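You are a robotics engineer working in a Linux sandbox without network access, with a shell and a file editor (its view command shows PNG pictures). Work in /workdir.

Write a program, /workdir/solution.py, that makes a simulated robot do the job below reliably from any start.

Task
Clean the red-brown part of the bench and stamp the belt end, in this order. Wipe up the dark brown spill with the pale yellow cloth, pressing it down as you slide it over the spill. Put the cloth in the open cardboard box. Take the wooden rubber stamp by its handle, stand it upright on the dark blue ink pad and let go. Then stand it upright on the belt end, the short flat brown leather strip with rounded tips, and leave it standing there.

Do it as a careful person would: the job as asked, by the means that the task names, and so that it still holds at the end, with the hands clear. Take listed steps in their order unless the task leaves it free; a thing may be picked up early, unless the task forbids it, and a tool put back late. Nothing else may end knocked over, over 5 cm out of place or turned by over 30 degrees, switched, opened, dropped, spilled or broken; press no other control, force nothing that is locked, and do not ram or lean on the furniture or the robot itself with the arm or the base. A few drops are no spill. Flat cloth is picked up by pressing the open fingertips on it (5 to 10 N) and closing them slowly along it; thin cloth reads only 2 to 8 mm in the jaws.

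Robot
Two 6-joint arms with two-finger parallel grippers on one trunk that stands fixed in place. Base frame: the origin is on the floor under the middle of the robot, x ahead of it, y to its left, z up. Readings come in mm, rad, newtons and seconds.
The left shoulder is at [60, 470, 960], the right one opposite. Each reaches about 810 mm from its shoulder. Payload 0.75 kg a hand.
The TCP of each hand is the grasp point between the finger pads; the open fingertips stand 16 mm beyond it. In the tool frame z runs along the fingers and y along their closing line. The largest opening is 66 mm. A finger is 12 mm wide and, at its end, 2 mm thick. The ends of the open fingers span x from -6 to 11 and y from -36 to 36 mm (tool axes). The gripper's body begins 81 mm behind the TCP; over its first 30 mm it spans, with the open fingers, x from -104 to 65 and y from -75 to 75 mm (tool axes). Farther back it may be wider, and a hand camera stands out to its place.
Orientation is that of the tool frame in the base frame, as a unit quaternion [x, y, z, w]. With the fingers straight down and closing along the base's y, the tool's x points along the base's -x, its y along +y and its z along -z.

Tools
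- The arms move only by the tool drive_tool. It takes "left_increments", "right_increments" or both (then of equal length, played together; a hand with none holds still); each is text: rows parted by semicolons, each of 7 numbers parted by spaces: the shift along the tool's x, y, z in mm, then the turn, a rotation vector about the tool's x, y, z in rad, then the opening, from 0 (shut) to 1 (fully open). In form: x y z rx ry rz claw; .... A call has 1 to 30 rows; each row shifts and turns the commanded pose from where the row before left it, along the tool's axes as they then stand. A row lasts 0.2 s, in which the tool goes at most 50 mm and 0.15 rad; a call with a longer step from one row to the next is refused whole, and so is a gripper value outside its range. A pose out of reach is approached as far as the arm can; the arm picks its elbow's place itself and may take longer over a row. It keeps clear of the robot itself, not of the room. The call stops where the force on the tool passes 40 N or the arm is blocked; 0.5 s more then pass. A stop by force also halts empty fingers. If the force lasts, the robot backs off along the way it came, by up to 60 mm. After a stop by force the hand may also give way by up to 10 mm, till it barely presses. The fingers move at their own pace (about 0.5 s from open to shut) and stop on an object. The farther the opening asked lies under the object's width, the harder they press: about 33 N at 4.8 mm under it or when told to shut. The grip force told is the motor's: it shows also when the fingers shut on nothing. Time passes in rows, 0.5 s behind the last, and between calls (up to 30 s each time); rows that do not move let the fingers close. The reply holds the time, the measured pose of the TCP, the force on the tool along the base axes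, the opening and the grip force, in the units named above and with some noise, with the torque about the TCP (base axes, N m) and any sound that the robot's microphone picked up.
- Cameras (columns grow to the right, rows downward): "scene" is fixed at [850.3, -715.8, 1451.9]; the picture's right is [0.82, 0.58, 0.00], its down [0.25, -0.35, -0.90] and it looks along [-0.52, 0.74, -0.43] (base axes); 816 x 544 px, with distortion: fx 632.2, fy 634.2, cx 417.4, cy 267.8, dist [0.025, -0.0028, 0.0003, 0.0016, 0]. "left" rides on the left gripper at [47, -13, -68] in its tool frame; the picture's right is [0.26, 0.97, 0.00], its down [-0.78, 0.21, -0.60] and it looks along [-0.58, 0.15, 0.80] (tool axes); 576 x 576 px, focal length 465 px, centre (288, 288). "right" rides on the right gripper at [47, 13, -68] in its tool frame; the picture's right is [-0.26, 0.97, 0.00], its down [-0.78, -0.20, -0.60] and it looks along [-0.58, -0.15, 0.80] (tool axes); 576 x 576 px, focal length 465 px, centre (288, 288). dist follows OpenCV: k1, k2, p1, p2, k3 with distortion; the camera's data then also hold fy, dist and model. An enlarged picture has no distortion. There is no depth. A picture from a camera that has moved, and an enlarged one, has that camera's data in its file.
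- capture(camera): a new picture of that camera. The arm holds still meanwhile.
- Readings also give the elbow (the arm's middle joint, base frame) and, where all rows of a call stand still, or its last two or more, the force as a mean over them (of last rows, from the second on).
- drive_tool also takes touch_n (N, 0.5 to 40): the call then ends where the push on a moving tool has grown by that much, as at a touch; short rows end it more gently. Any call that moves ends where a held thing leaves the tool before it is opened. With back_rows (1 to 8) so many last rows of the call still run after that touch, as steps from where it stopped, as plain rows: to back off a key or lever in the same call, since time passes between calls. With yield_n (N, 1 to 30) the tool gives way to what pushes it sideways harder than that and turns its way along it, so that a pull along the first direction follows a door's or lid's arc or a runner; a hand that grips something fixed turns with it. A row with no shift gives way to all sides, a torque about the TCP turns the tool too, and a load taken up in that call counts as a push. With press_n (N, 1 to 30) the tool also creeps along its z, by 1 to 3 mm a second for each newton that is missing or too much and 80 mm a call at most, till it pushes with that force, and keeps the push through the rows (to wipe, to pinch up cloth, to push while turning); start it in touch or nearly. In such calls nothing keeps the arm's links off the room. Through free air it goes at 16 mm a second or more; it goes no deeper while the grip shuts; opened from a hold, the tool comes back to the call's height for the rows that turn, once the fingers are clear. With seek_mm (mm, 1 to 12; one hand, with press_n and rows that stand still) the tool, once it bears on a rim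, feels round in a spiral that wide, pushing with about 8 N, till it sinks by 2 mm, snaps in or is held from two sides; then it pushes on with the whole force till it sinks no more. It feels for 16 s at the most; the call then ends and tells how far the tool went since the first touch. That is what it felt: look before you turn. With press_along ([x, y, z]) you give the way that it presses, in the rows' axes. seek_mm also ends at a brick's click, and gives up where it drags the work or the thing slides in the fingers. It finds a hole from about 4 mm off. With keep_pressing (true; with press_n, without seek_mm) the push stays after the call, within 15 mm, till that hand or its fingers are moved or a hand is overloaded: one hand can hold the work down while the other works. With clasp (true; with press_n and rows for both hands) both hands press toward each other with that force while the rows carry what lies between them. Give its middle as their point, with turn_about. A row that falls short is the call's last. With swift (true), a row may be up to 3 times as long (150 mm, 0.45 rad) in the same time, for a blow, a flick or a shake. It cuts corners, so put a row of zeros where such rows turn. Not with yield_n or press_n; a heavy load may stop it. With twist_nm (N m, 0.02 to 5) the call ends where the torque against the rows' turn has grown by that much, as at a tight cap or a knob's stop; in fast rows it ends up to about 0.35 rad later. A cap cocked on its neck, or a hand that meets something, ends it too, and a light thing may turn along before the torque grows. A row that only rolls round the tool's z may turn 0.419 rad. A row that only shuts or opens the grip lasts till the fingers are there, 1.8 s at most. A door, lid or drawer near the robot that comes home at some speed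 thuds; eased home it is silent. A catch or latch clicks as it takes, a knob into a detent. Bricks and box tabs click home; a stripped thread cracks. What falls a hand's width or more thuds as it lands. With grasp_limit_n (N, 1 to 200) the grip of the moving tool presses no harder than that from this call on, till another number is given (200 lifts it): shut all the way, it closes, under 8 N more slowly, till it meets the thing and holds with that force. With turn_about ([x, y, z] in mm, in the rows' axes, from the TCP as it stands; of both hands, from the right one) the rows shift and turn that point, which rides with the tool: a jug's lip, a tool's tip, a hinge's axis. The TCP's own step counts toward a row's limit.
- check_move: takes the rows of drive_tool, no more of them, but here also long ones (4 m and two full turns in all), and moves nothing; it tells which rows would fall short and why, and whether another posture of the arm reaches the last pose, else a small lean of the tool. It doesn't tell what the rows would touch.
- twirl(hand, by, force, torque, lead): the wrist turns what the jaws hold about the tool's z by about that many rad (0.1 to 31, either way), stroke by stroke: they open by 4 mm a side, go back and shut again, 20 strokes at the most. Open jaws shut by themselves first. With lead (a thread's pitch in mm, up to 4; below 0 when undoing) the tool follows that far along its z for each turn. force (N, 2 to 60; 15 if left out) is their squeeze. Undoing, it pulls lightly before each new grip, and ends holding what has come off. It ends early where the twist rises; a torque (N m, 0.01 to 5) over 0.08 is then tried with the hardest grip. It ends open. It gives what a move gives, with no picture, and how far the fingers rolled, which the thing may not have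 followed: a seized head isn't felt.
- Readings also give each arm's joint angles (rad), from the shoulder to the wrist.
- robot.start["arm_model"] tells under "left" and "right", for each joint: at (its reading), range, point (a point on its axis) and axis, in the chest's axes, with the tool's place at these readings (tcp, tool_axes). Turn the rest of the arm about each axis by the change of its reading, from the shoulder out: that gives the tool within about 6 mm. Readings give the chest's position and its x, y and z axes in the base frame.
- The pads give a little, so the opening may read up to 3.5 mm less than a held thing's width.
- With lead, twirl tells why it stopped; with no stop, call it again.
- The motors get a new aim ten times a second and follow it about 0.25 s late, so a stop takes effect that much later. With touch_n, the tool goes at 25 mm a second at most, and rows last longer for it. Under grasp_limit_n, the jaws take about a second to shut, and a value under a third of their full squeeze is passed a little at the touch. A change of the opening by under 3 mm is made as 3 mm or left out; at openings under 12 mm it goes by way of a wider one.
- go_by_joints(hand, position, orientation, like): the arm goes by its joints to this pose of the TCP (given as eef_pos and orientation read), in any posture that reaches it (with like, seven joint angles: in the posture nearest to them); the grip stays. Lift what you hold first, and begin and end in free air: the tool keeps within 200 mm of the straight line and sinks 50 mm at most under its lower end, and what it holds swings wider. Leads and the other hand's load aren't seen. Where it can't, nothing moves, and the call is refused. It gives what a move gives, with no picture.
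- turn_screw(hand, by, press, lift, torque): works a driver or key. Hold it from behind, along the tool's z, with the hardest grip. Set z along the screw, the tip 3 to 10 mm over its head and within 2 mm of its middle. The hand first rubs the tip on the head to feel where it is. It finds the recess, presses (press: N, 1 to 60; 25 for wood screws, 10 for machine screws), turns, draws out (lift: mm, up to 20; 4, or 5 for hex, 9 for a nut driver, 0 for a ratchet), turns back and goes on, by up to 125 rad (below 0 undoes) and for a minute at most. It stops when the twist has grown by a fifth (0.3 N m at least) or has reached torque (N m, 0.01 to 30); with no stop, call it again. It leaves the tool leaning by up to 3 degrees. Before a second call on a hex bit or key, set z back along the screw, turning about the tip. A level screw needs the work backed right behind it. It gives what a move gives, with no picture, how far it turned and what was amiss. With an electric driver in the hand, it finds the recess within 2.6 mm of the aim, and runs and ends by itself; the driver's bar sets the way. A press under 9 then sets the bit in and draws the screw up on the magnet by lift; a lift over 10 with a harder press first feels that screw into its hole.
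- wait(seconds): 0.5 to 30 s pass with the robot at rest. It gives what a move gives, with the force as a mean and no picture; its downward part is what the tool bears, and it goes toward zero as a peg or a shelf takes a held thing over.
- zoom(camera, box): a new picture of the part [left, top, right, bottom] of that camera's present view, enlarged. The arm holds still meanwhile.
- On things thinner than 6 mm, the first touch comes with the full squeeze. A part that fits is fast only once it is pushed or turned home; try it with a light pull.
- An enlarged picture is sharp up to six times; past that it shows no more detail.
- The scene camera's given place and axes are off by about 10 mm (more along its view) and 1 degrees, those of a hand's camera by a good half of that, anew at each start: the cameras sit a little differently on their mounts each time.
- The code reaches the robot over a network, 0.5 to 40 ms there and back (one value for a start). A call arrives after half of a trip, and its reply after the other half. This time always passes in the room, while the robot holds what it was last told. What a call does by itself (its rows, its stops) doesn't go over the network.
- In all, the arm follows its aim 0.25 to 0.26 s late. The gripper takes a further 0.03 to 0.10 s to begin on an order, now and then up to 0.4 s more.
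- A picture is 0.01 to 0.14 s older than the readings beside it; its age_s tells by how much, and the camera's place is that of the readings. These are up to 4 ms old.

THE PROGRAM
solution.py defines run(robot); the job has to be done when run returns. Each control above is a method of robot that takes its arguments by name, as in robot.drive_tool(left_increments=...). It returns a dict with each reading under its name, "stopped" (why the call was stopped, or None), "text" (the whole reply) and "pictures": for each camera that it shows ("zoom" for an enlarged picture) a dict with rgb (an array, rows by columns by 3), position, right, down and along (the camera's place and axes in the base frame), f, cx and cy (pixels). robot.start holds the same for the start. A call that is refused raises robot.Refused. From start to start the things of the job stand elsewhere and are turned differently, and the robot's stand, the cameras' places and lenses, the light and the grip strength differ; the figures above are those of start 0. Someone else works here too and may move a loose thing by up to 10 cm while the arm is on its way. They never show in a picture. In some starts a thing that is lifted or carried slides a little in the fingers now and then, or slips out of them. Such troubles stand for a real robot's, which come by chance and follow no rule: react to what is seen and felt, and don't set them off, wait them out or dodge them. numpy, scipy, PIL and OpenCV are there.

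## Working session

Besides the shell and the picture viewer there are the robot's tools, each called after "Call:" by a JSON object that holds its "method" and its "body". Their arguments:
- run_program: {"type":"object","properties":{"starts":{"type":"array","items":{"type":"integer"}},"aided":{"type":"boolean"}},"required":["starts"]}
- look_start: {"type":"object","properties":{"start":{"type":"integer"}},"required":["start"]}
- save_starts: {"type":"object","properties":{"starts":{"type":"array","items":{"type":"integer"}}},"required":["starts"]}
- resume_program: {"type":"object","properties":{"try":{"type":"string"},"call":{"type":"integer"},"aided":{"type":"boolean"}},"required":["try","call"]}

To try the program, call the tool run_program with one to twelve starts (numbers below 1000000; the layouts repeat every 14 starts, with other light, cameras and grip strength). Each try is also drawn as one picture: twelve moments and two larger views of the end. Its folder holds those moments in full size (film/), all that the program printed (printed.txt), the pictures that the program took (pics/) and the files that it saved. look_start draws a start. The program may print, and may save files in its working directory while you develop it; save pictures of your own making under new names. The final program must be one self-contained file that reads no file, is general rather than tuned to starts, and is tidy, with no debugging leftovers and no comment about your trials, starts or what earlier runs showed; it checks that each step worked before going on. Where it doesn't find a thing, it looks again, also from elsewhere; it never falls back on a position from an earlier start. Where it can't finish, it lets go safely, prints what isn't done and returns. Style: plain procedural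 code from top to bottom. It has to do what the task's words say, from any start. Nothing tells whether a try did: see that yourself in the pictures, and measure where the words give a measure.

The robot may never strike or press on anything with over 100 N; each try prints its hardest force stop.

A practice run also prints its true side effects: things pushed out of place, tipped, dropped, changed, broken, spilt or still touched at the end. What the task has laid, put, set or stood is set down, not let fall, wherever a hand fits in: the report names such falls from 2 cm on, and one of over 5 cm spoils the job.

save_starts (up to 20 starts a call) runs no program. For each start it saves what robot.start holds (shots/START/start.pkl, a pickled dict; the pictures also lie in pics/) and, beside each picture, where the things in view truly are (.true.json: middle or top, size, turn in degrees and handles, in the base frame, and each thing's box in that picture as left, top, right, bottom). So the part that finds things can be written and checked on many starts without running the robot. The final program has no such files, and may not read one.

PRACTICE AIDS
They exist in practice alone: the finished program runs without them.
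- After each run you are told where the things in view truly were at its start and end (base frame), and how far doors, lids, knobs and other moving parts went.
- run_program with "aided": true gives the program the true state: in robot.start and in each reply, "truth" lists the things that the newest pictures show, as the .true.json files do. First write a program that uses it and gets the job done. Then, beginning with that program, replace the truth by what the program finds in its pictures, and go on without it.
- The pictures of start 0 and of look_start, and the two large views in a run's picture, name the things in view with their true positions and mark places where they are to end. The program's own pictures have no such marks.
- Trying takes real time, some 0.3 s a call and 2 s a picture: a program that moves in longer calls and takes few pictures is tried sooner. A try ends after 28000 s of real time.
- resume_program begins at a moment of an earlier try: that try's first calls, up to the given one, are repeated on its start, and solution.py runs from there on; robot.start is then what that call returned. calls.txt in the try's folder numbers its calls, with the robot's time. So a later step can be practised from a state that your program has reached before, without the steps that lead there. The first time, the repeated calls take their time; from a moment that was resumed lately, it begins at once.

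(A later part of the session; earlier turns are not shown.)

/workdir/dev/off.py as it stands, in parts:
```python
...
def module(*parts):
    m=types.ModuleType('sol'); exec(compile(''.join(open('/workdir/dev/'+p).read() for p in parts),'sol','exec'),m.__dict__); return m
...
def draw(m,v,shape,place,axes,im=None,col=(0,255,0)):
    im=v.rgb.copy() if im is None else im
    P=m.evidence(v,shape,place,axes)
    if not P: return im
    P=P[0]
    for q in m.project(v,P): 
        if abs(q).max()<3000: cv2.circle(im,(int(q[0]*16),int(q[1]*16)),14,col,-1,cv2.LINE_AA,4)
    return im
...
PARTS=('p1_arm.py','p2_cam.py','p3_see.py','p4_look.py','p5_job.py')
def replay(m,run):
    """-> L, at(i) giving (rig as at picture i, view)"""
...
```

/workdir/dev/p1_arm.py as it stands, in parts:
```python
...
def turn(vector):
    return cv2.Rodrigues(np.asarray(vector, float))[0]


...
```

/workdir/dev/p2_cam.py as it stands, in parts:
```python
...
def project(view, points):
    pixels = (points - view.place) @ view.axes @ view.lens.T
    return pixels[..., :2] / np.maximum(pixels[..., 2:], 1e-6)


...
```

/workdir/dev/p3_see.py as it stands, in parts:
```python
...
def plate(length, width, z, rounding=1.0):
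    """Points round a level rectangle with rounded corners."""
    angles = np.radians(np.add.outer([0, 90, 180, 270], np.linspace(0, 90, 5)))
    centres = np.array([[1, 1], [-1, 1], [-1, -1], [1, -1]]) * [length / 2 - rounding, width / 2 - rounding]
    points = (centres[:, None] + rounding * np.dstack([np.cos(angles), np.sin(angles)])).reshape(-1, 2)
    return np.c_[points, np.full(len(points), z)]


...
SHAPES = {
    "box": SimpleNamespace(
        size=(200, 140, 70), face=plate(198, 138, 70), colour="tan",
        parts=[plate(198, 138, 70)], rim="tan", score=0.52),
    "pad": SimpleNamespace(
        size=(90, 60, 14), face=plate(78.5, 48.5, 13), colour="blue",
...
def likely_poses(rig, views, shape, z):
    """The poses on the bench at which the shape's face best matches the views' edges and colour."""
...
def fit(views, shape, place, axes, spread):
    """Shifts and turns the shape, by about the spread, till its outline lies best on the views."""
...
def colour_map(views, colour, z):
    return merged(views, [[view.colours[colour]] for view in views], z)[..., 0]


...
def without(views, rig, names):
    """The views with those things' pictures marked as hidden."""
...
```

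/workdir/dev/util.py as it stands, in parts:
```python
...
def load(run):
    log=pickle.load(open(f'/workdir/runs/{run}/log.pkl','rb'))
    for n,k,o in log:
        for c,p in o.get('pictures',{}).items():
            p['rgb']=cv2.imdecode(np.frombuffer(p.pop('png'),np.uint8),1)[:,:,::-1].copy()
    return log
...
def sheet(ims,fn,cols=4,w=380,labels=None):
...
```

Call:
{"method": "run_program", "body": {"starts": [0,1,2,3,4,5,6,7]}}

```text
start 0: the program ran to its end; ended at 264 s after 174 calls; force stops 0; side effects: office stamp tipped; office stamp was not pressed home; picture: runs/017_start0/film.png
truly, at the start (base frame, mm): polishing cloth middle [736.0, 224.0, 886.0], its own corners [[636.0, 221.0, 886.0], [737.0, 128.0, 886.0], [833.0, 226.0, 888.0], [732.0, 319.0, 886.0]], 100% lying open; offcut box middle [536.0, -48.0, 920.0], turned 6.0 degrees; rubber stamp middle [542.0, 310.0, 924.0], turned 172.0 degrees; ink pad middle [452.0, 128.0, 892.0], turned 24.0 degrees; belt end blank middle [361.0, 78.0, 887.0], turned -45.0 degrees; small leather offcut middle [489.0, -21.0, 890.0], turned 23.0 degrees
truly, at the end (base frame, mm): polishing cloth middle [538.0, -49.0, 903.0], its own corners [[471.0, 1.0, 891.0], [536.0, -70.0, 890.0], [586.0, -75.0, 892.0], [521.0, -25.0, 891.0]], 35% lying open; offcut box middle [536.0, -48.0, 920.0], turned 6.0 degrees; rubber stamp middle [397.0, 212.0, 900.0], turned 61.0 degrees; ink pad middle [452.0, 128.0, 892.0], turned 24.0 degrees; belt end blank middle [361.0, 78.0, 887.0], turned -45.0 degrees
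truly, parts that move: rotary tool switch slides from 0 (shut) to 7 (open) mm: 0 at the start, 0 to 0 on the way, 0 at the end; sanding drum turns from 0 (shut) to 360 (open) degrees: 0 at the start, 0 to 0 on the way, 0 at the end
faults [('lower_into_box>travel>go', 1, 0.55), ('carry>go', 3, 0.6)]
#73 STOPPED stopped in row 6 (left hand): the held thing left the tool; the commanded pose is now the measured one [-10.6, 7.3, 0.8]
Stopped: not found: stamp. Not done: stand the stamp on the ink pad; stand the stamp on the belt end.

start 1: the program ran to its end; ended at 250 s after 175 calls; force stops 0; side effects: none; picture: runs/017_start1/film.png
truly, at the start (base frame, mm): polishing cloth middle [701.0, 259.0, 886.0], its own corners [[600.0, 256.0, 886.0], [702.0, 163.0, 886.0], [798.0, 261.0, 888.0], [697.0, 354.0, 886.0]], 100% lying open; offcut box middle [466.0, -12.0, 920.0], turned 35.0 degrees; rubber stamp middle [576.0, 348.0, 924.0], turned 41.0 degrees; ink pad middle [392.0, 206.0, 892.0], turned -70.0 degrees; belt end blank middle [325.0, 113.0, 887.0], turned -45.0 degrees
truly, at the end (base frame, mm): polishing cloth middle [464.0, -16.0, 902.0], its own corners [[427.0, 25.0, 900.0], [475.0, -16.0, 890.0], [455.0, -92.0, 891.0], [497.0, 7.0, 891.0]], 35% lying open; offcut box middle [466.0, -12.0, 920.0], turned 35.0 degrees; rubber stamp middle [325.0, 114.0, 928.0], turned 135.0 degrees; ink pad middle [393.0, 206.0, 892.0], turned -70.0 degrees; belt end blank middle [325.0, 113.0, 887.0], turned -45.0 degrees
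truly, parts that move: sanding drum turns from 0 (shut) to 360 (open) degrees: 0 at the start, 0 to 0 on the way, 0 at the end; rotary tool switch slides from 0 (shut) to 7 (open) mm: 0 at the start, 0 to 0 on the way, 0 at the end
faults [('wipe>travel>go', 1, 0.5), ('carry>go', 5, 0.3)]
The job is done.

start 2: the program ran to its end; ended at 273 s after 181 calls; force stops 0; side effects: none; picture: runs/017_start2/film.png
truly, at the start (base frame, mm): polishing cloth middle [701.0, 259.0, 886.0], its own corners [[600.0, 256.0, 886.0], [702.0, 163.0, 886.0], [798.0, 261.0, 888.0], [697.0, 354.0, 886.0]], 100% lying open; offcut box middle [489.0, -6.0, 920.0], turned -103.0 degrees; rubber stamp middle [503.0, 394.0, 924.0], turned -25.0 degrees; ink pad middle [373.0, 225.0, 892.0], turned -72.0 degrees; belt end blank middle [325.0, 113.0, 887.0], turned -45.0 degrees; small leather offcut middle [468.0, 43.0, 890.0], turned -104.0 degrees
truly, at the end (base frame, mm): polishing cloth middle [489.0, -4.0, 904.0], its own corners [[451.0, 40.0, 892.0], [479.0, -10.0, 890.0], [548.0, -40.0, 892.0], [464.0, 29.0, 893.0]], 28% lying open; offcut box middle [489.0, -6.0, 920.0], turned -103.0 degrees; rubber stamp middle [324.0, 113.0, 928.0], turned -45.0 degrees; ink pad middle [373.0, 225.0, 892.0], turned -72.0 degrees; belt end blank middle [325.0, 113.0, 887.0], turned -45.0 degrees; small leather offcut middle [468.0, 44.0, 890.0], turned -105.0 degrees
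faults [('wipe>rise', 1, 0.8), ('carry>go', 3, 0.6)]
#62 STOPPED stopped in row 8 (left hand): the held thing left the tool; the commanded pose is now the measured one [-2.7, 4.7, 4.1]
The job is done.

start 3: the program ran to its end; ended at 264 s after 171 calls; force stops 0; side effects: none; picture: runs/017_start3/film.png
truly, at the start (base frame, mm): polishing cloth middle [701.0, 259.0, 886.0], its own corners [[600.0, 256.0, 886.0], [702.0, 163.0, 886.0], [798.0, 261.0, 888.0], [697.0, 354.0, 886.0]], 100% lying open; offcut box middle [549.0, -21.0, 920.0], turned 38.0 degrees; rubber stamp middle [576.0, 297.0, 924.0], turned 156.0 degrees; ink pad middle [445.0, 124.0, 892.0], turned -56.0 degrees; belt end blank middle [325.0, 113.0, 887.0], turned -45.0 degrees; small leather offcut middle [495.0, -23.0, 890.0], turned 54.0 degrees
truly, at the end (base frame, mm): polishing cloth middle [543.0, -26.0, 904.0], its own corners [[495.0, 21.0, 890.0], [559.0, -40.0, 905.0], [582.0, -22.0, 890.0], [552.0, -15.0, 894.0]], 32% lying open; offcut box middle [549.0, -21.0, 920.0], turned 37.0 degrees; rubber stamp middle [328.0, 111.0, 928.0], turned 135.0 degrees; ink pad middle [445.0, 124.0, 892.0], turned -56.0 degrees; belt end blank middle [325.0, 113.0, 887.0], turned -45.0 degrees
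truly, parts that move: sanding drum turns from 0 (shut) to 360 (open) degrees: 0 at the start, 0 to 0 on the way, 0 at the end; rotary tool switch slides from 0 (shut) to 7 (open) mm: 0 at the start, 0 to 0 on the way, 0 at the end
faults [('lower_into_box>travel>go', 1, 0.3), ('carry>go', 2, 0.6)]
The job is done.

start 4: the program ran to its end; ended at 334 s after 223 calls; force stops 1, the hardest at 40 N; side effects: office stamp tipped; office stamp was not pressed home; picture: runs/017_start4/film.png
truly, at the start (base frame, mm): polishing cloth middle [701.0, 259.0, 886.0], its own corners [[600.0, 256.0, 886.0], [702.0, 163.0, 886.0], [798.0, 261.0, 888.0], [697.0, 354.0, 886.0]], 100% lying open; offcut box middle [515.0, -28.0, 920.0], turned 33.0 degrees; rubber stamp middle [549.0, 356.0, 924.0], turned -73.0 degrees; ink pad middle [432.0, 125.0, 892.0], turned -35.0 degrees; belt end blank middle [325.0, 113.0, 887.0], turned -45.0 degrees
truly, at the end (base frame, mm): polishing cloth middle [508.0, -26.0, 905.0], its own corners [[495.0, 38.0, 890.0], [497.0, -23.0, 890.0], [545.0, -71.0, 896.0], [504.0, -5.0, 890.0]], 28% lying open; offcut box middle [515.0, -28.0, 920.0], turned 32.0 degrees; rubber stamp middle [386.0, 135.0, 908.0], turned -56.0 degrees; ink pad middle [433.0, 125.0, 892.0], turned -36.0 degrees; belt end blank middle [324.0, 112.0, 887.0], turned -46.0 degrees
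truly, parts that move: sanding drum turns from 0 (shut) to 360 (open) degrees: 0 at the start, 0 to 0 on the way, 0 at the end; rotary tool switch slides from 0 (shut) to 7 (open) mm: 0 at the start, 0 to 0 on the way, 0 at the end
faults [('wipe>rise', 1, 0.8), ('carry>go', 6, 0.7)]
#74 STOPPED stopped in row 15 (left hand): the force on the tool passed its limit at 40 N (the readings are from after the [11.9, -6.7, 3.4]
Stopped: not found: stamp. Not done: stand the stamp on the belt end.

start 5: the program ran to its end; ended at 223 s after 156 calls; force stops 0; side effects: none; picture: runs/017_start5/film.png
truly, at the start (base frame, mm): polishing cloth middle [701.0, 259.0, 886.0], its own corners [[600.0, 256.0, 886.0], [702.0, 163.0, 886.0], [798.0, 261.0, 888.0], [697.0, 354.0, 886.0]], 100% lying open; offcut box middle [559.0, -85.0, 920.0], turned 132.0 degrees; rubber stamp middle [539.0, 410.0, 924.0], turned 146.0 degrees; ink pad middle [448.0, 107.0, 892.0], turned 138.0 degrees; belt end blank middle [325.0, 113.0, 887.0], turned -45.0 degrees; small leather offcut middle [505.0, -72.0, 890.0], turned 128.0 degrees
truly, at the end (base frame, mm): polishing cloth middle [534.0, 12.0, 933.0], its own corners [[506.0, 37.0, 903.0], [515.0, -1.0, 908.0], [575.0, -31.0, 898.0], [551.0, 33.0, 959.0]], 22% lying open; offcut box middle [559.0, -85.0, 920.0], turned 132.0 degrees; rubber stamp middle [326.0, 112.0, 928.0], turned 135.0 degrees; ink pad middle [447.0, 107.0, 892.0], turned 138.0 degrees; belt end blank middle [325.0, 113.0, 887.0], turned -45.0 degrees
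truly, parts that move: sanding drum turns from 0 (shut) to 360 (open) degrees: 0 at the start, 0 to 0 on the way, 0 at the end; rotary tool switch slides from 0 (shut) to 7 (open) mm: 0 at the start, 0 to 0 on the way, 0 at the end
faults [('lower_into_box>travel>go', 1, 0.8), ('carry>go', 5, 0.3)]
The job is done.

start 6: the program ran to its end; ended at 190 s after 132 calls; force stops 1, the hardest at 40 N; side effects: none; picture: runs/017_start6/film.png
truly, at the start (base frame, mm): polishing cloth middle [701.0, 259.0, 886.0], its own corners [[600.0, 256.0, 886.0], [702.0, 163.0, 886.0], [798.0, 261.0, 888.0], [697.0, 354.0, 886.0]], 100% lying open; offcut box middle [512.0, -76.0, 920.0], turned -51.0 degrees; rubber stamp middle [515.0, 364.0, 924.0], turned -60.0 degrees; ink pad middle [413.0, 264.0, 892.0], turned 123.0 degrees; belt end blank middle [325.0, 113.0, 887.0], turned -45.0 degrees
truly, at the end (base frame, mm): polishing cloth middle [508.0, 29.0, 934.0], its own corners [[464.0, 32.0, 889.0], [506.0, 34.0, 930.0], [574.0, -17.0, 943.0], [518.0, 47.0, 886.0]], 28% lying open; offcut box middle [512.0, -76.0, 920.0], turned -51.0 degrees; rubber stamp middle [327.0, 113.0, 928.0], turned -44.0 degrees; ink pad middle [413.0, 264.0, 892.0], turned 123.0 degrees; belt end blank middle [325.0, 113.0, 887.0], turned -45.0 degrees
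truly, parts that move: sanding drum turns from 0 (shut) to 360 (open) degrees: 0 at the start, 0 to 0 on the way, 0 at the end; rotary tool switch slides from 0 (shut) to 7 (open) mm: 0 at the start, 0 to 0 on the way, 0 at the end
faults [('lower_into_box>travel>go', 1, 0.8), ('hang_over', 1, 0.5)]
#94 STOPPED stopped in row 4 (left hand): the force on the tool passed its limit at 40 N (the readings are from after the  [4.3, -3.1, 3.9]
The job is done.

start 7: the program ran to its end; ended at 301 s after 204 calls; force stops 0; side effects: none; picture: runs/017_start7/film.png
truly, at the start (base frame, mm): polishing cloth middle [701.0, 259.0, 886.0], its own corners [[600.0, 256.0, 886.0], [702.0, 163.0, 886.0], [798.0, 261.0, 888.0], [697.0, 354.0, 886.0]], 100% lying open; offcut box middle [510.0, -6.0, 920.0], turned -109.0 degrees; rubber stamp middle [564.0, 316.0, 924.0], turned -73.0 degrees; ink pad middle [394.0, 258.0, 892.0], turned -69.0 degrees; belt end blank middle [325.0, 113.0, 887.0], turned -45.0 degrees; small leather offcut middle [495.0, 45.0, 890.0], turned -111.0 degrees; small leather offcut middle [465.0, -39.0, 890.0], turned -108.0 degrees
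truly, at the end (base frame, mm): polishing cloth middle [501.0, 0.0, 903.0], its own corners [[548.0, -49.0, 892.0], [530.0, -14.0, 892.0], [539.0, 33.0, 894.0], [488.0, 8.0, 897.0]], 32% lying open; offcut box middle [510.0, -6.0, 920.0], turned -109.0 degrees; rubber stamp middle [326.0, 112.0, 928.0], turned -44.0 degrees; ink pad middle [394.0, 258.0, 892.0], turned -69.0 degrees; belt end blank middle [325.0, 113.0, 887.0], turned -45.0 degrees; small leather offcut middle [495.0, 46.0, 890.0], turned -111.0 degrees
faults [('wipe>rise', 1, 0.8), ('hang_over', 1, 0.5)]
The job is done.
```

```bash
cd /workdir && for s in 0 4 5 6; do echo == $s; grep -A9 INJECT runs/017_start$s/notes.txt | cut -c1-140 | grep -v patch; done; cat dev/pics.py dev/util.py
```

```text
== 0
INJECT ('lower_into_box>travel>go', 1, 0.55) 7 13
#57 t118 SLIPPED cloth | w 0.0 25.7 F [-8.2, 8.6, -0.9] 
#62 t122 in box 0.01 [545.1, 127.77, 884.43] | w 66.0 0.0 F [0.7, 0.1, -8.0] 
#65 t124 locate cloth [-2.15, -2.03, 0.0] [0.0, 0.0, 0.0] | w 66.0 0.0 F [-18.4, 13.2, -10.4] 
#65 t124 plan 6.3 22.76 [542.95, 125.74, 886.43] lean 15 yaw -20 | w 66.0 0.0 F [-18.4, 13.2, -10.4] 
#70 t130 under 0.64 | w 66.0 0.1 F [5.0, -4.2, 5.7] 
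#73 STOPPED stopped in row 6 (left hand): the held thing left the tool; the commanded pose is now the measured one [-10.6, 7.3, 0.8]
#73 t136 pinched [1.7, -1.1, 0.45] | w 40.6 0.0 F [-10.6, 7.3, 0.8] stopped in row 6 (left hand): the held thing left the tool; 
--
INJECT ('carry>go', 3, 0.6) 7 13
#104 t180 SLIPPED stamp | w 0.0 22.6 F [1.4, -0.5, 3.7] 
#110 t187 locate stamp None None | w 66.0 0.0 F [16.2, -12.5, 5.0] 
== 4
INJECT ('wipe>rise', 1, 0.8) 8 10
#43 t79 SLIPPED cloth | w 0.0 25.7 F [-14.4, 7.6, -6.6] 
#48 t85 locate cloth [23.61, -23.49, -0.0] [0.0, 0.0, 0.0] | w 66.1 0.1 F [10.7, -5.1, -0.8] 
#51 t88 locate cloth [-6.61, 7.29, 0.0] [0.0, 0.0, 0.0] | w 66.1 0.1 F [-16.9, 6.6, -7.7] 
#51 t88 plan 0.0 27.96 [542.95, 235.62, 889.34] lean 0 yaw -26 | w 66.1 0.1 F [-16.9, 6.6, -7.7] 
#56 t93 under 0.63 | w 66.1 0.0 F [25.8, -13.3, 2.2] 
#59 t106 pinched [1.86, 4.9, -1.81] | w 2.3 16.8 F [7.1, -0.6, 11.2] 
#60 t109 wipe option 16 6.06 21.07 | w 2.3 17.0 F [-0.5, 2.2, -8.7] 
--
INJECT ('carry>go', 6, 0.7) 2 4
#153 t248 SLIPPED stamp | w 0.0 23.1 F [9.7, -11.6, 1.3] 
#159 t257 locate stamp None None | w 66.1 0.1 F [8.6, -12.2, 4.0] 
== 5
INJECT ('lower_into_box>travel>go', 1, 0.8) 12 15
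#57 t112 SLIPPED cloth | w 0.0 24.2 F [-11.1, 11.6, -2.7] 
#62 t117 in box 0.06 None | w 65.9 0.0 F [4.4, -2.8, -5.8] 
#65 t121 locate stamp [-0.13, 0.05, 0.0] [0.93, 1.0, 1.0] | w 65.9 0.1 F [-12.5, 1.3, -6.0] 
#68 t125 locate pad [-0.95, 0.11, 0.0] [0.82, 1.0, 1.0] | w 65.9 0.0 F [-12.9, 13.2, -8.1] 
#68 t125 off pad [135.73, -286.4, 0.15] 0.93 0.82 | w 65.9 0.0 F [-12.9, 13.2, -8.1] 
#68 t125 plan 0.7 68.47 lean 0 yaw 34 | w 65.9 0.0 F [-12.9, 13.2, -8.1] 
#71 t129 stamp at 20 [0.01, 0.45, 0.0] 0.96 1.0 | w 65.9 0.1 F [-20.8, 2.3, -6.6] 
#75 t132 stamp at 0 [-0.02, 0.3, 0.0] 0.88 1.0 | w 65.9 0.1 F [10.9, -0.5, -3.4] 
#78 t136 gripped [2.34, 1.33, 53.82] | w 22.0 33.1 F [-7.0, -0.2, 3.1] 
--
INJECT ('carry>go', 5, 0.3) 1 4
#114 t178 SLIPPED stamp | w 0.0 24.1 F [16.3, -16.4, 2.6] 
#120 t185 locate stamp [41.51, 0.92, 13.0] [0.84, 1.0, 0.99] | w 65.9 0.1 F [13.7, -13.7, 4.9] 
#123 t189 locate stamp [-0.97, -0.67, 0.0] [0.86, 1.0, 0.97] | w 65.9 0.1 F [-14.8, 11.8, -8.8] 
#126 t191 locate belt [-0.24, 0.24, 0.0] [0.6, 1.0, 0.91] | w 65.9 0.0 F [9.9, -13.2, 4.3] 
#126 t191 off belt [-87.09, -81.42, 0.0] 0.86 0.6 | w 65.9 0.0 F [9.9, -13.2, 4.3] 
#126 t191 plan 1.06 71.61 lean 0 yaw 27 | w 65.9 0.0 F [9.9, -13.2, 4.3] 
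#129 t196 stamp at 20 [-0.21, 1.73, 0.0] 0.83 1.0 | w 65.9 0.0 F [-18.3, 16.3, -8.2] 
#132 t198 stamp at 0 [-0.82, -0.23, 0.0] 0.73 1.0 | w 65.9 0.0 F [1.0, -0.7, 6.0] 
#135 t202 gripped [1.51, 0.12, 55.64] | w 21.2 33.5 F [10.1, -8.4, 0.4] 
== 6
INJECT ('lower_into_box>travel>go', 1, 0.8) 11 14
#57 t110 SLIPPED cloth | w 0.0 25.4 F [-2.8, 3.1, 1.7] 
#62 t115 in box 0.04 None | w 66.0 0.1 F [-0.6, 1.0, -9.2] 
#65 t118 locate stamp [-0.2, 0.09, 0.0] [0.88, 1.0, 0.98] | w 66.0 0.0 F [-0.6, -1.8, 3.3] 
#68 t121 locate pad [0.84, -0.91, 0.0] [0.89, 1.0, 1.0] | w 66.0 0.0 F [13.1, -7.3, 4.0] 
#68 t121 off pad [30.16, -139.72, -0.04] 0.88 0.89 | w 66.0 0.0 F [13.1, -7.3, 4.0] 
#68 t121 plan 0.31 171.63 lean 0 yaw 17 | w 66.0 0.0 F [13.1, -7.3, 4.0] 
#71 t125 stamp at 20 [0.18, 0.33, 0.0] 0.88 1.0 | w 66.0 0.0 F [-18.5, 3.3, -5.2] 
#74 t127 stamp at 0 [-0.08, 0.4, 0.0] 0.81 1.0 | w 66.0 0.1 F [1.9, -1.8, 5.9] 
#76 t131 gripped [2.86, -1.83, 54.02] | w 21.6 32.9 F [5.1, -1.9, 8.1] 
--
INJECT ('hang_over', 1, 0.5) 1 1
#86 t140 hover [1.0, 0.58, 17.58] | w 26.0 33.1 F [-9.3, 7.5, 16.9] 
#88 t141 held [-2.55, 3.14, 4.85] [2.75, -1.94, -2.7] 0.32 0.73 | w 26.0 32.9 F [-8.1, 6.8, 16.8] 
#88 t141 target [-0.33, 0.85, 1.42] 1.02 0.6 0.41 | w 26.0 32.9 F [-8.1, 6.8, 16.8] 
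#93 t145 hover [0.88, -0.39, 11.59] | w 24.2 33.0 F [9.9, -3.9, 27.2] 
#94 STOPPED stopped in row 4 (left hand): the force on the tool passed its limit at 40 N (the readings are from after the  [4.3, -3.1, 3.9]
#95 t148 hover [1.89, -1.18, 11.36] | w 23.9 32.7 F [6.0, -5.2, 18.3] 
#96 t150 set [3.06, -2.0, 11.33] | w 23.9 33.5 F [4.4, -3.2, 13.9] 
#101 t155 after stamp [3.32, -0.74, 0.0] 0.84 1.0 | w 66.0 0.1 F [0.2, -1.2, -7.9] 
#101 t155 target [-1.02, 0.12, 0.78] 1.06 0.87 0.7 | w 66.0 0.1 F [0.2, -1.2, -7.9] 
# pics.py run [first last] [cam] -> a.jpg
from off import *
run=sys.argv[1]; a,b=(int(sys.argv[2]),int(sys.argv[3])) if len(sys.argv)>3 else (0,9999); cam=sys.argv[4] if len(sys.argv)>4 else None
L=load(run); ims=[];lab=[]
for i,(n,k,o) in enumerate(L):
    for c,p in o.get('pictures',{}).items():
        if a<=i<=b and (cam is None or c==cam) and c!='right':
            im=p['rgb']; h,w=im.shape[:2]
            if w>h: im=im[:,(w-h)//2:(w-h)//2+h]
            ims.append(im); lab.append(f'{i} {c}')
cols=3 if len(ims)<=6 else 4 if len(ims)<=12 else 6 if len(ims)<=24 else 8
sheet(ims,'a.jpg',cols,min(576,1800//cols),lab); print(len(ims))
import pickle,cv2,numpy as np,json,glob
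from scipy.spatial.transform import Rotation as Rot
def load(run):
    log=pickle.load(open(f'/workdir/runs/{run}/log.pkl','rb'))
    for n,k,o in log:
        for c,p in o.get('pictures',{}).items():
            p['rgb']=cv2.imdecode(np.frombuffer(p.pop('png'),np.uint8),1)[:,:,::-1].copy()
    return log
def shots(log,cam='left'):
    last=None;out=[]
    for i,(n,k,o) in enumerate(log):
        if 'left_eef_pos' in o: last=o
        if cam in o.get('pictures',{}): out.append((i,o['pictures'][cam],last))
    return out
def sheet(ims,fn,cols=4,w=380,labels=None):
    o=[]
    for i,im in enumerate(ims):
        if im.ndim==2: im=np.dstack([im]*3)
        im=cv2.resize(np.ascontiguousarray(im[:,:,::-1]).astype(np.uint8),(w,int(w*ims[0].shape[0]/ims[0].shape[1])),interpolation=cv2.INTER_AREA)
        cv2.putText(im,str(labels[i] if labels else i),(4,18),0,0.6,(0,255,0),2); o.append(im)
    while len(o)%cols: o.append(o[0]*0)
    cv2.imwrite(fn,np.vstack([np.hstack(o[i:i+cols]) for i in range(0,len(o),cols)]),[1,90])
```

```bash
cd /workdir/dev && cat > pk.py <<'E'
# pk.py run:i,i ... -> a.jpg (first picture at or after each call)
from off import *
ims=[];lab=[]
for a in sys.argv[1:]:
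    run,ii=a.split(':'); L=load(run)
    for i in map(int,ii.split(',')):
        while not L[i][2].get('pictures'): i+=1
        c,p=list(L[i][2]['pictures'].items())[0]; im=p['rgb']; h,w=im.shape[:2]
        if w>h: im=im[:,(w-h)//2:(w-h)//2+h]
        ims.append(im); lab.append(f'{run[9:]} {i} {c}')
cols=3 if len(ims)<=6 else 4 if len(ims)<=12 else 6
sheet(ims,'a.jpg',cols,min(500,1600//cols),lab)
E
python pk.py 017_start0:62,70,104,110 017_start4:153,159 017_start5:57,62 017_start6:57,62 017_start4:56,74
```

```text
(no output)
```

View /workdir/dev/a.jpg

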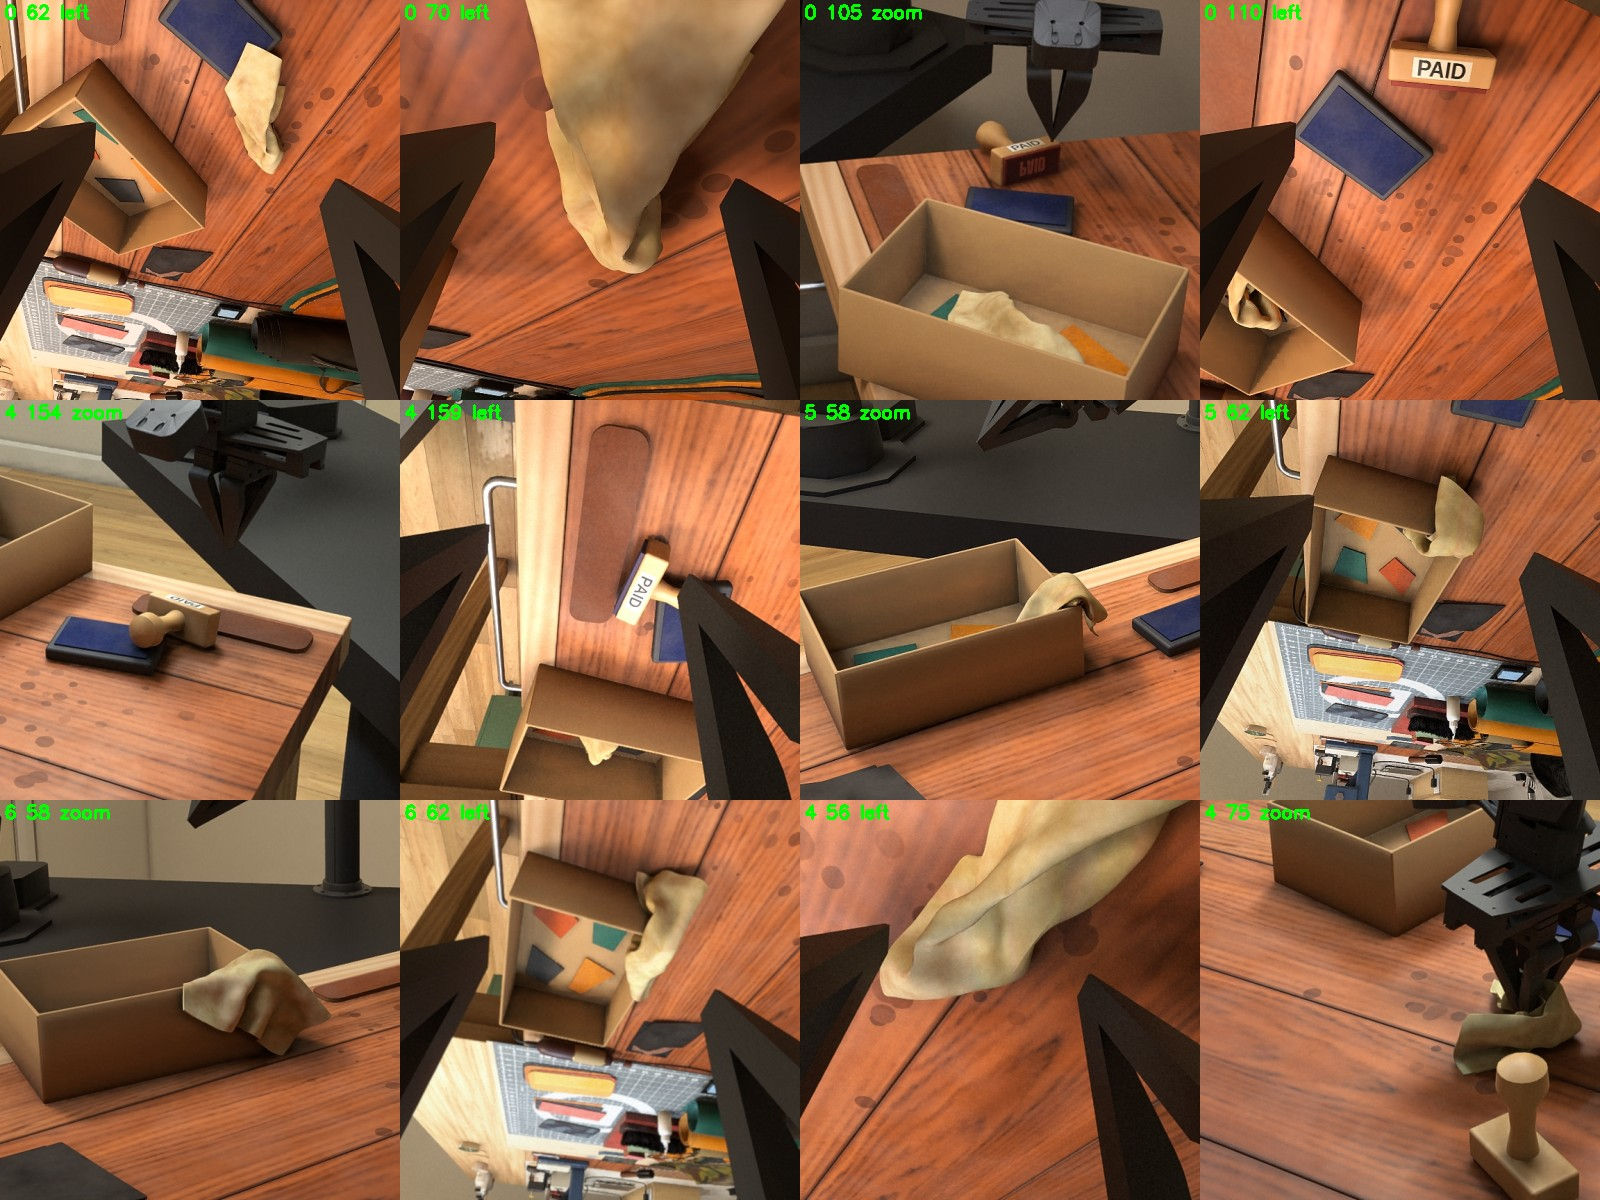

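```bash
cd /workdir/dev; cat ed.py; cat > t25.py <<'E'
from off import *
m=module(*PARTS); m.note=lambda *a:0
L,at=replay(m,'017_start0'); rig,v=at(110)
print(rig.limits, rig.home, rig.axes, rig.points)
ims=[]
for run,ii in [('017_start0',[110]),('017_start4',[159])]:
    L,at=replay(m,run); ids=[i for i,e in enumerate(L) if 'left' in e[2].get('pictures',{}) and i>ii[0]][:7]
    for grp in ([ii[0]],ids):
        rig=at(grp[0])[0]; V=[at(i)[1] for i in grp]
        t=m.colour_map(m.without(V,rig,['box']),'tan',rig.bench+22)
        ims.append(np.dstack([t*255,t*255,t*155+100*(rig.inland>4)]))
sheet(ims,'a.jpg',4,400)
E
python t25.py
```

```text
def sub(f,*pairs):
    s=open(f).read()
    for a,b in pairs:
        assert s.count(a)==1,(f,a,s.count(a)); s=s.replace(a,b)
    open(f,'w').write(s)
def cut(f,a,b):
    s=open(f).read(); i=s.index(a); return s[i:s.index(b,i)] if b else s[i:]
[[-3.05  3.05]
 [-1.82  1.22]
 [ 0.03  3.11]
 [-3.05  3.05]
 [-1.83  2.2 ]
 [-3.05  3.05]] [ 0.85 -0.04  1.34 -0.    1.85  0.85] [[ 0.    0.   -1.  ]
 [ 0.75  0.66  0.  ]
 [ 0.75  0.66  0.  ]
 [-0.63  0.73 -0.27]
 [ 0.75  0.66  0.  ]
 [ 0.   -0.01  1.  ]] [[  59.9  469.9  912.1]
 [  59.9  469.9  960.1]
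 [  91.9  433.2 1262.1]
 [ 218.5  288.  1315.6]
 [ 281.8  215.3 1342.4]
 [ 281.3  216.  1237.7]]
```

View /workdir/dev/a.jpg

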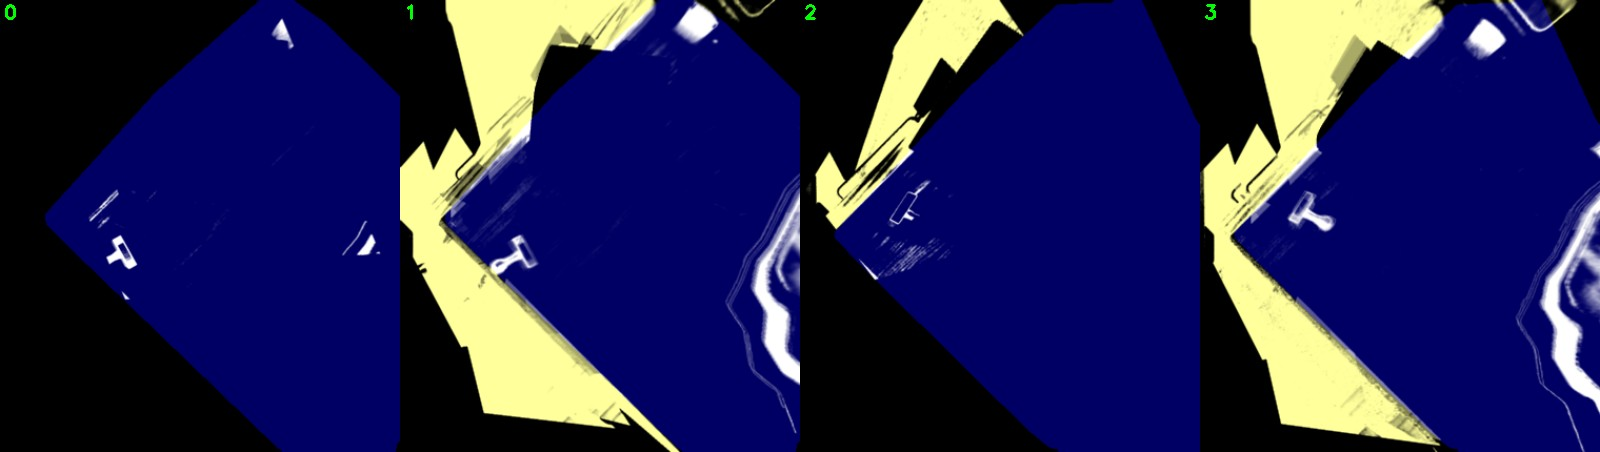

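```bash
cd /workdir/dev && cat > t26.py <<'E'
from off import *
m=module(*PARTS); m.note=lambda *a:0
side=types.SimpleNamespace(size=(62,15,30),face=m.plate(62,15,30),colour='tan')
LY=m.turn([-np.pi/2,0,0]); ims=[]
for run,ii in [('017_start0',[110]),('017_start4',[159])]:
    L,at=replay(m,run); ids=[i for i,e in enumerate(L) if 'left' in e[2].get('pictures',{}) and i>ii[0]]
    for grp in ([ii[0]],ids[:7],ids[7:14]):
        rig=at(grp[0])[0]; V=[at(i)[1] for i in grp]; t=time.time(); R=[]
        for place,axes in m.likely_poses(rig,m.without(V,rig,['box']),side,rig.bench):
            for flip in (0,np.pi):
                ax=m.turn(m.UP*flip)@axes@LY; p=place+15*m.UP-11.5*ax[:,2]
                f=m.fit(V,m.SHAPES['stamp'],p,ax,np.array([3,3,2,.1,.1,.1])); R.append(f)
        R.sort(key=lambda f:-f.score*np.sqrt(f.seen))
        print(run,len(grp),round(time.time()-t,1))
        for f in R[:4]: print('   ',f.place+39*f.axes[:,2],f.axes[:,2],round(f.axes[2,0],2),'score %.2f seen %.2f col %.2f'%(f.score,f.seen,f.colour))
        v=max(V,key=lambda v:-np.linalg.norm(m.project(v,R[0].place)-[288,200]))
        ims.append(draw(m,v,m.SHAPES['stamp'],R[0].place,R[0].axes))
sheet(ims,'a.jpg',3,500)
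E
python t26.py
```

```text
017_start0 1 0.9
    [390.1  212.15 900.93] [-0.88  0.48  0.04] 0.01 score 0.84 seen 0.66 col 0.84
    [438.12 185.69 899.56] [ 0.88 -0.48 -0.04] -0.02 score 0.37 seen 1.00 col 0.57
    [380.92 218.67 897.52] [-0.84  0.53 -0.15] -0.06 score 0.27 seen 0.61 col 0.33
    [398.42 222.08 898.47] [-0.88  0.46 -0.13] 0.02 score 0.22 seen 0.63 col 0.83
017_start0 7 2.5
    [390.72 212.23 900.56] [-0.87  0.49  0.02] -0.02 score 0.74 seen 1.00 col 0.78
    [ 754.68 -247.07  899.27] [ 0.52 -0.8  -0.3 ] 0.1 score 0.44 seen 1.00 col 0.83
    [ 751.23 -226.47  903.51] [ 0.8  -0.53 -0.28] 0.03 score 0.32 seen 1.00 col 0.67
    [439.03 185.48 899.51] [ 0.87 -0.48 -0.04] 0.02 score 0.26 seen 1.00 col 0.30
017_start0 7 2.1
    [ 751.03 -237.12  902.7 ] [ 0.47 -0.85 -0.24] 0.08 score 0.40 seen 1.00 col 0.60
    [ 748.88 -229.64  904.78] [ 0.56 -0.79 -0.25] -0.02 score 0.37 seen 1.00 col 0.58
    [376.03 219.52 901.75] [-0.89  0.43  0.16] 0.05 score 0.29 seen 1.00 col 0.33
    [ 770.32 -245.44  902.32] [ 0.73 -0.69 -0.04] -0.02 score 0.25 seen 1.00 col 0.57
017_start4 1 0.9
    [289.    15.34 903.89] [-0.66 -0.72  0.21] -0.1 score 0.50 seen 0.52 col 0.75
    [383.25   0.7  902.37] [ 0.68  0.69 -0.24] -0.09 score 0.31 seen 1.00 col 1.00
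    [259.62  50.1  902.37] [-0.72 -0.69 -0.  ] 0.05 score 0.31 seen 0.81 col 0.99
    [346.92 -42.76 904.55] [-0.68 -0.72  0.18] -0.13 score 0.26 seen 0.90 col 0.94
017_start4 7 2.5
    [394.8 132.1 908.3] [0.83 0.52 0.19] -0.02 score 0.69 seen 1.00 col 0.76
    [ 731.72 -200.79  905.68] [ 0.79 -0.51 -0.34] -0.04 score 0.45 seen 1.00 col 0.73
    [ 706.19 -189.16  903.76] [-0.73  0.68  0.07] 0.05 score 0.33 seen 1.00 col 0.71
    [ 745.17 -222.95  901.67] [ 0.75 -0.66 -0.05] -0.05 score 0.31 seen 1.00 col 0.87
017_start4 7 2.1
    [ 730.69 -214.95  906.43] [ 0.36 -0.93 -0.1 ] 0.13 score 0.31 seen 1.00 col 0.66
    [ 747.87 -223.67  902.06] [ 0.89 -0.45  0.  ] -0.09 score 0.28 seen 1.00 col 0.87
    [386.5  168.49 898.88] [-0.54  0.84  0.02] 0.23 score 0.26 seen 1.00 col 0.02
    [ 710.3  -163.21  904.69] [-0.33  0.92 -0.21] -0.1 score 0.22 seen 1.00 col 0.41
```

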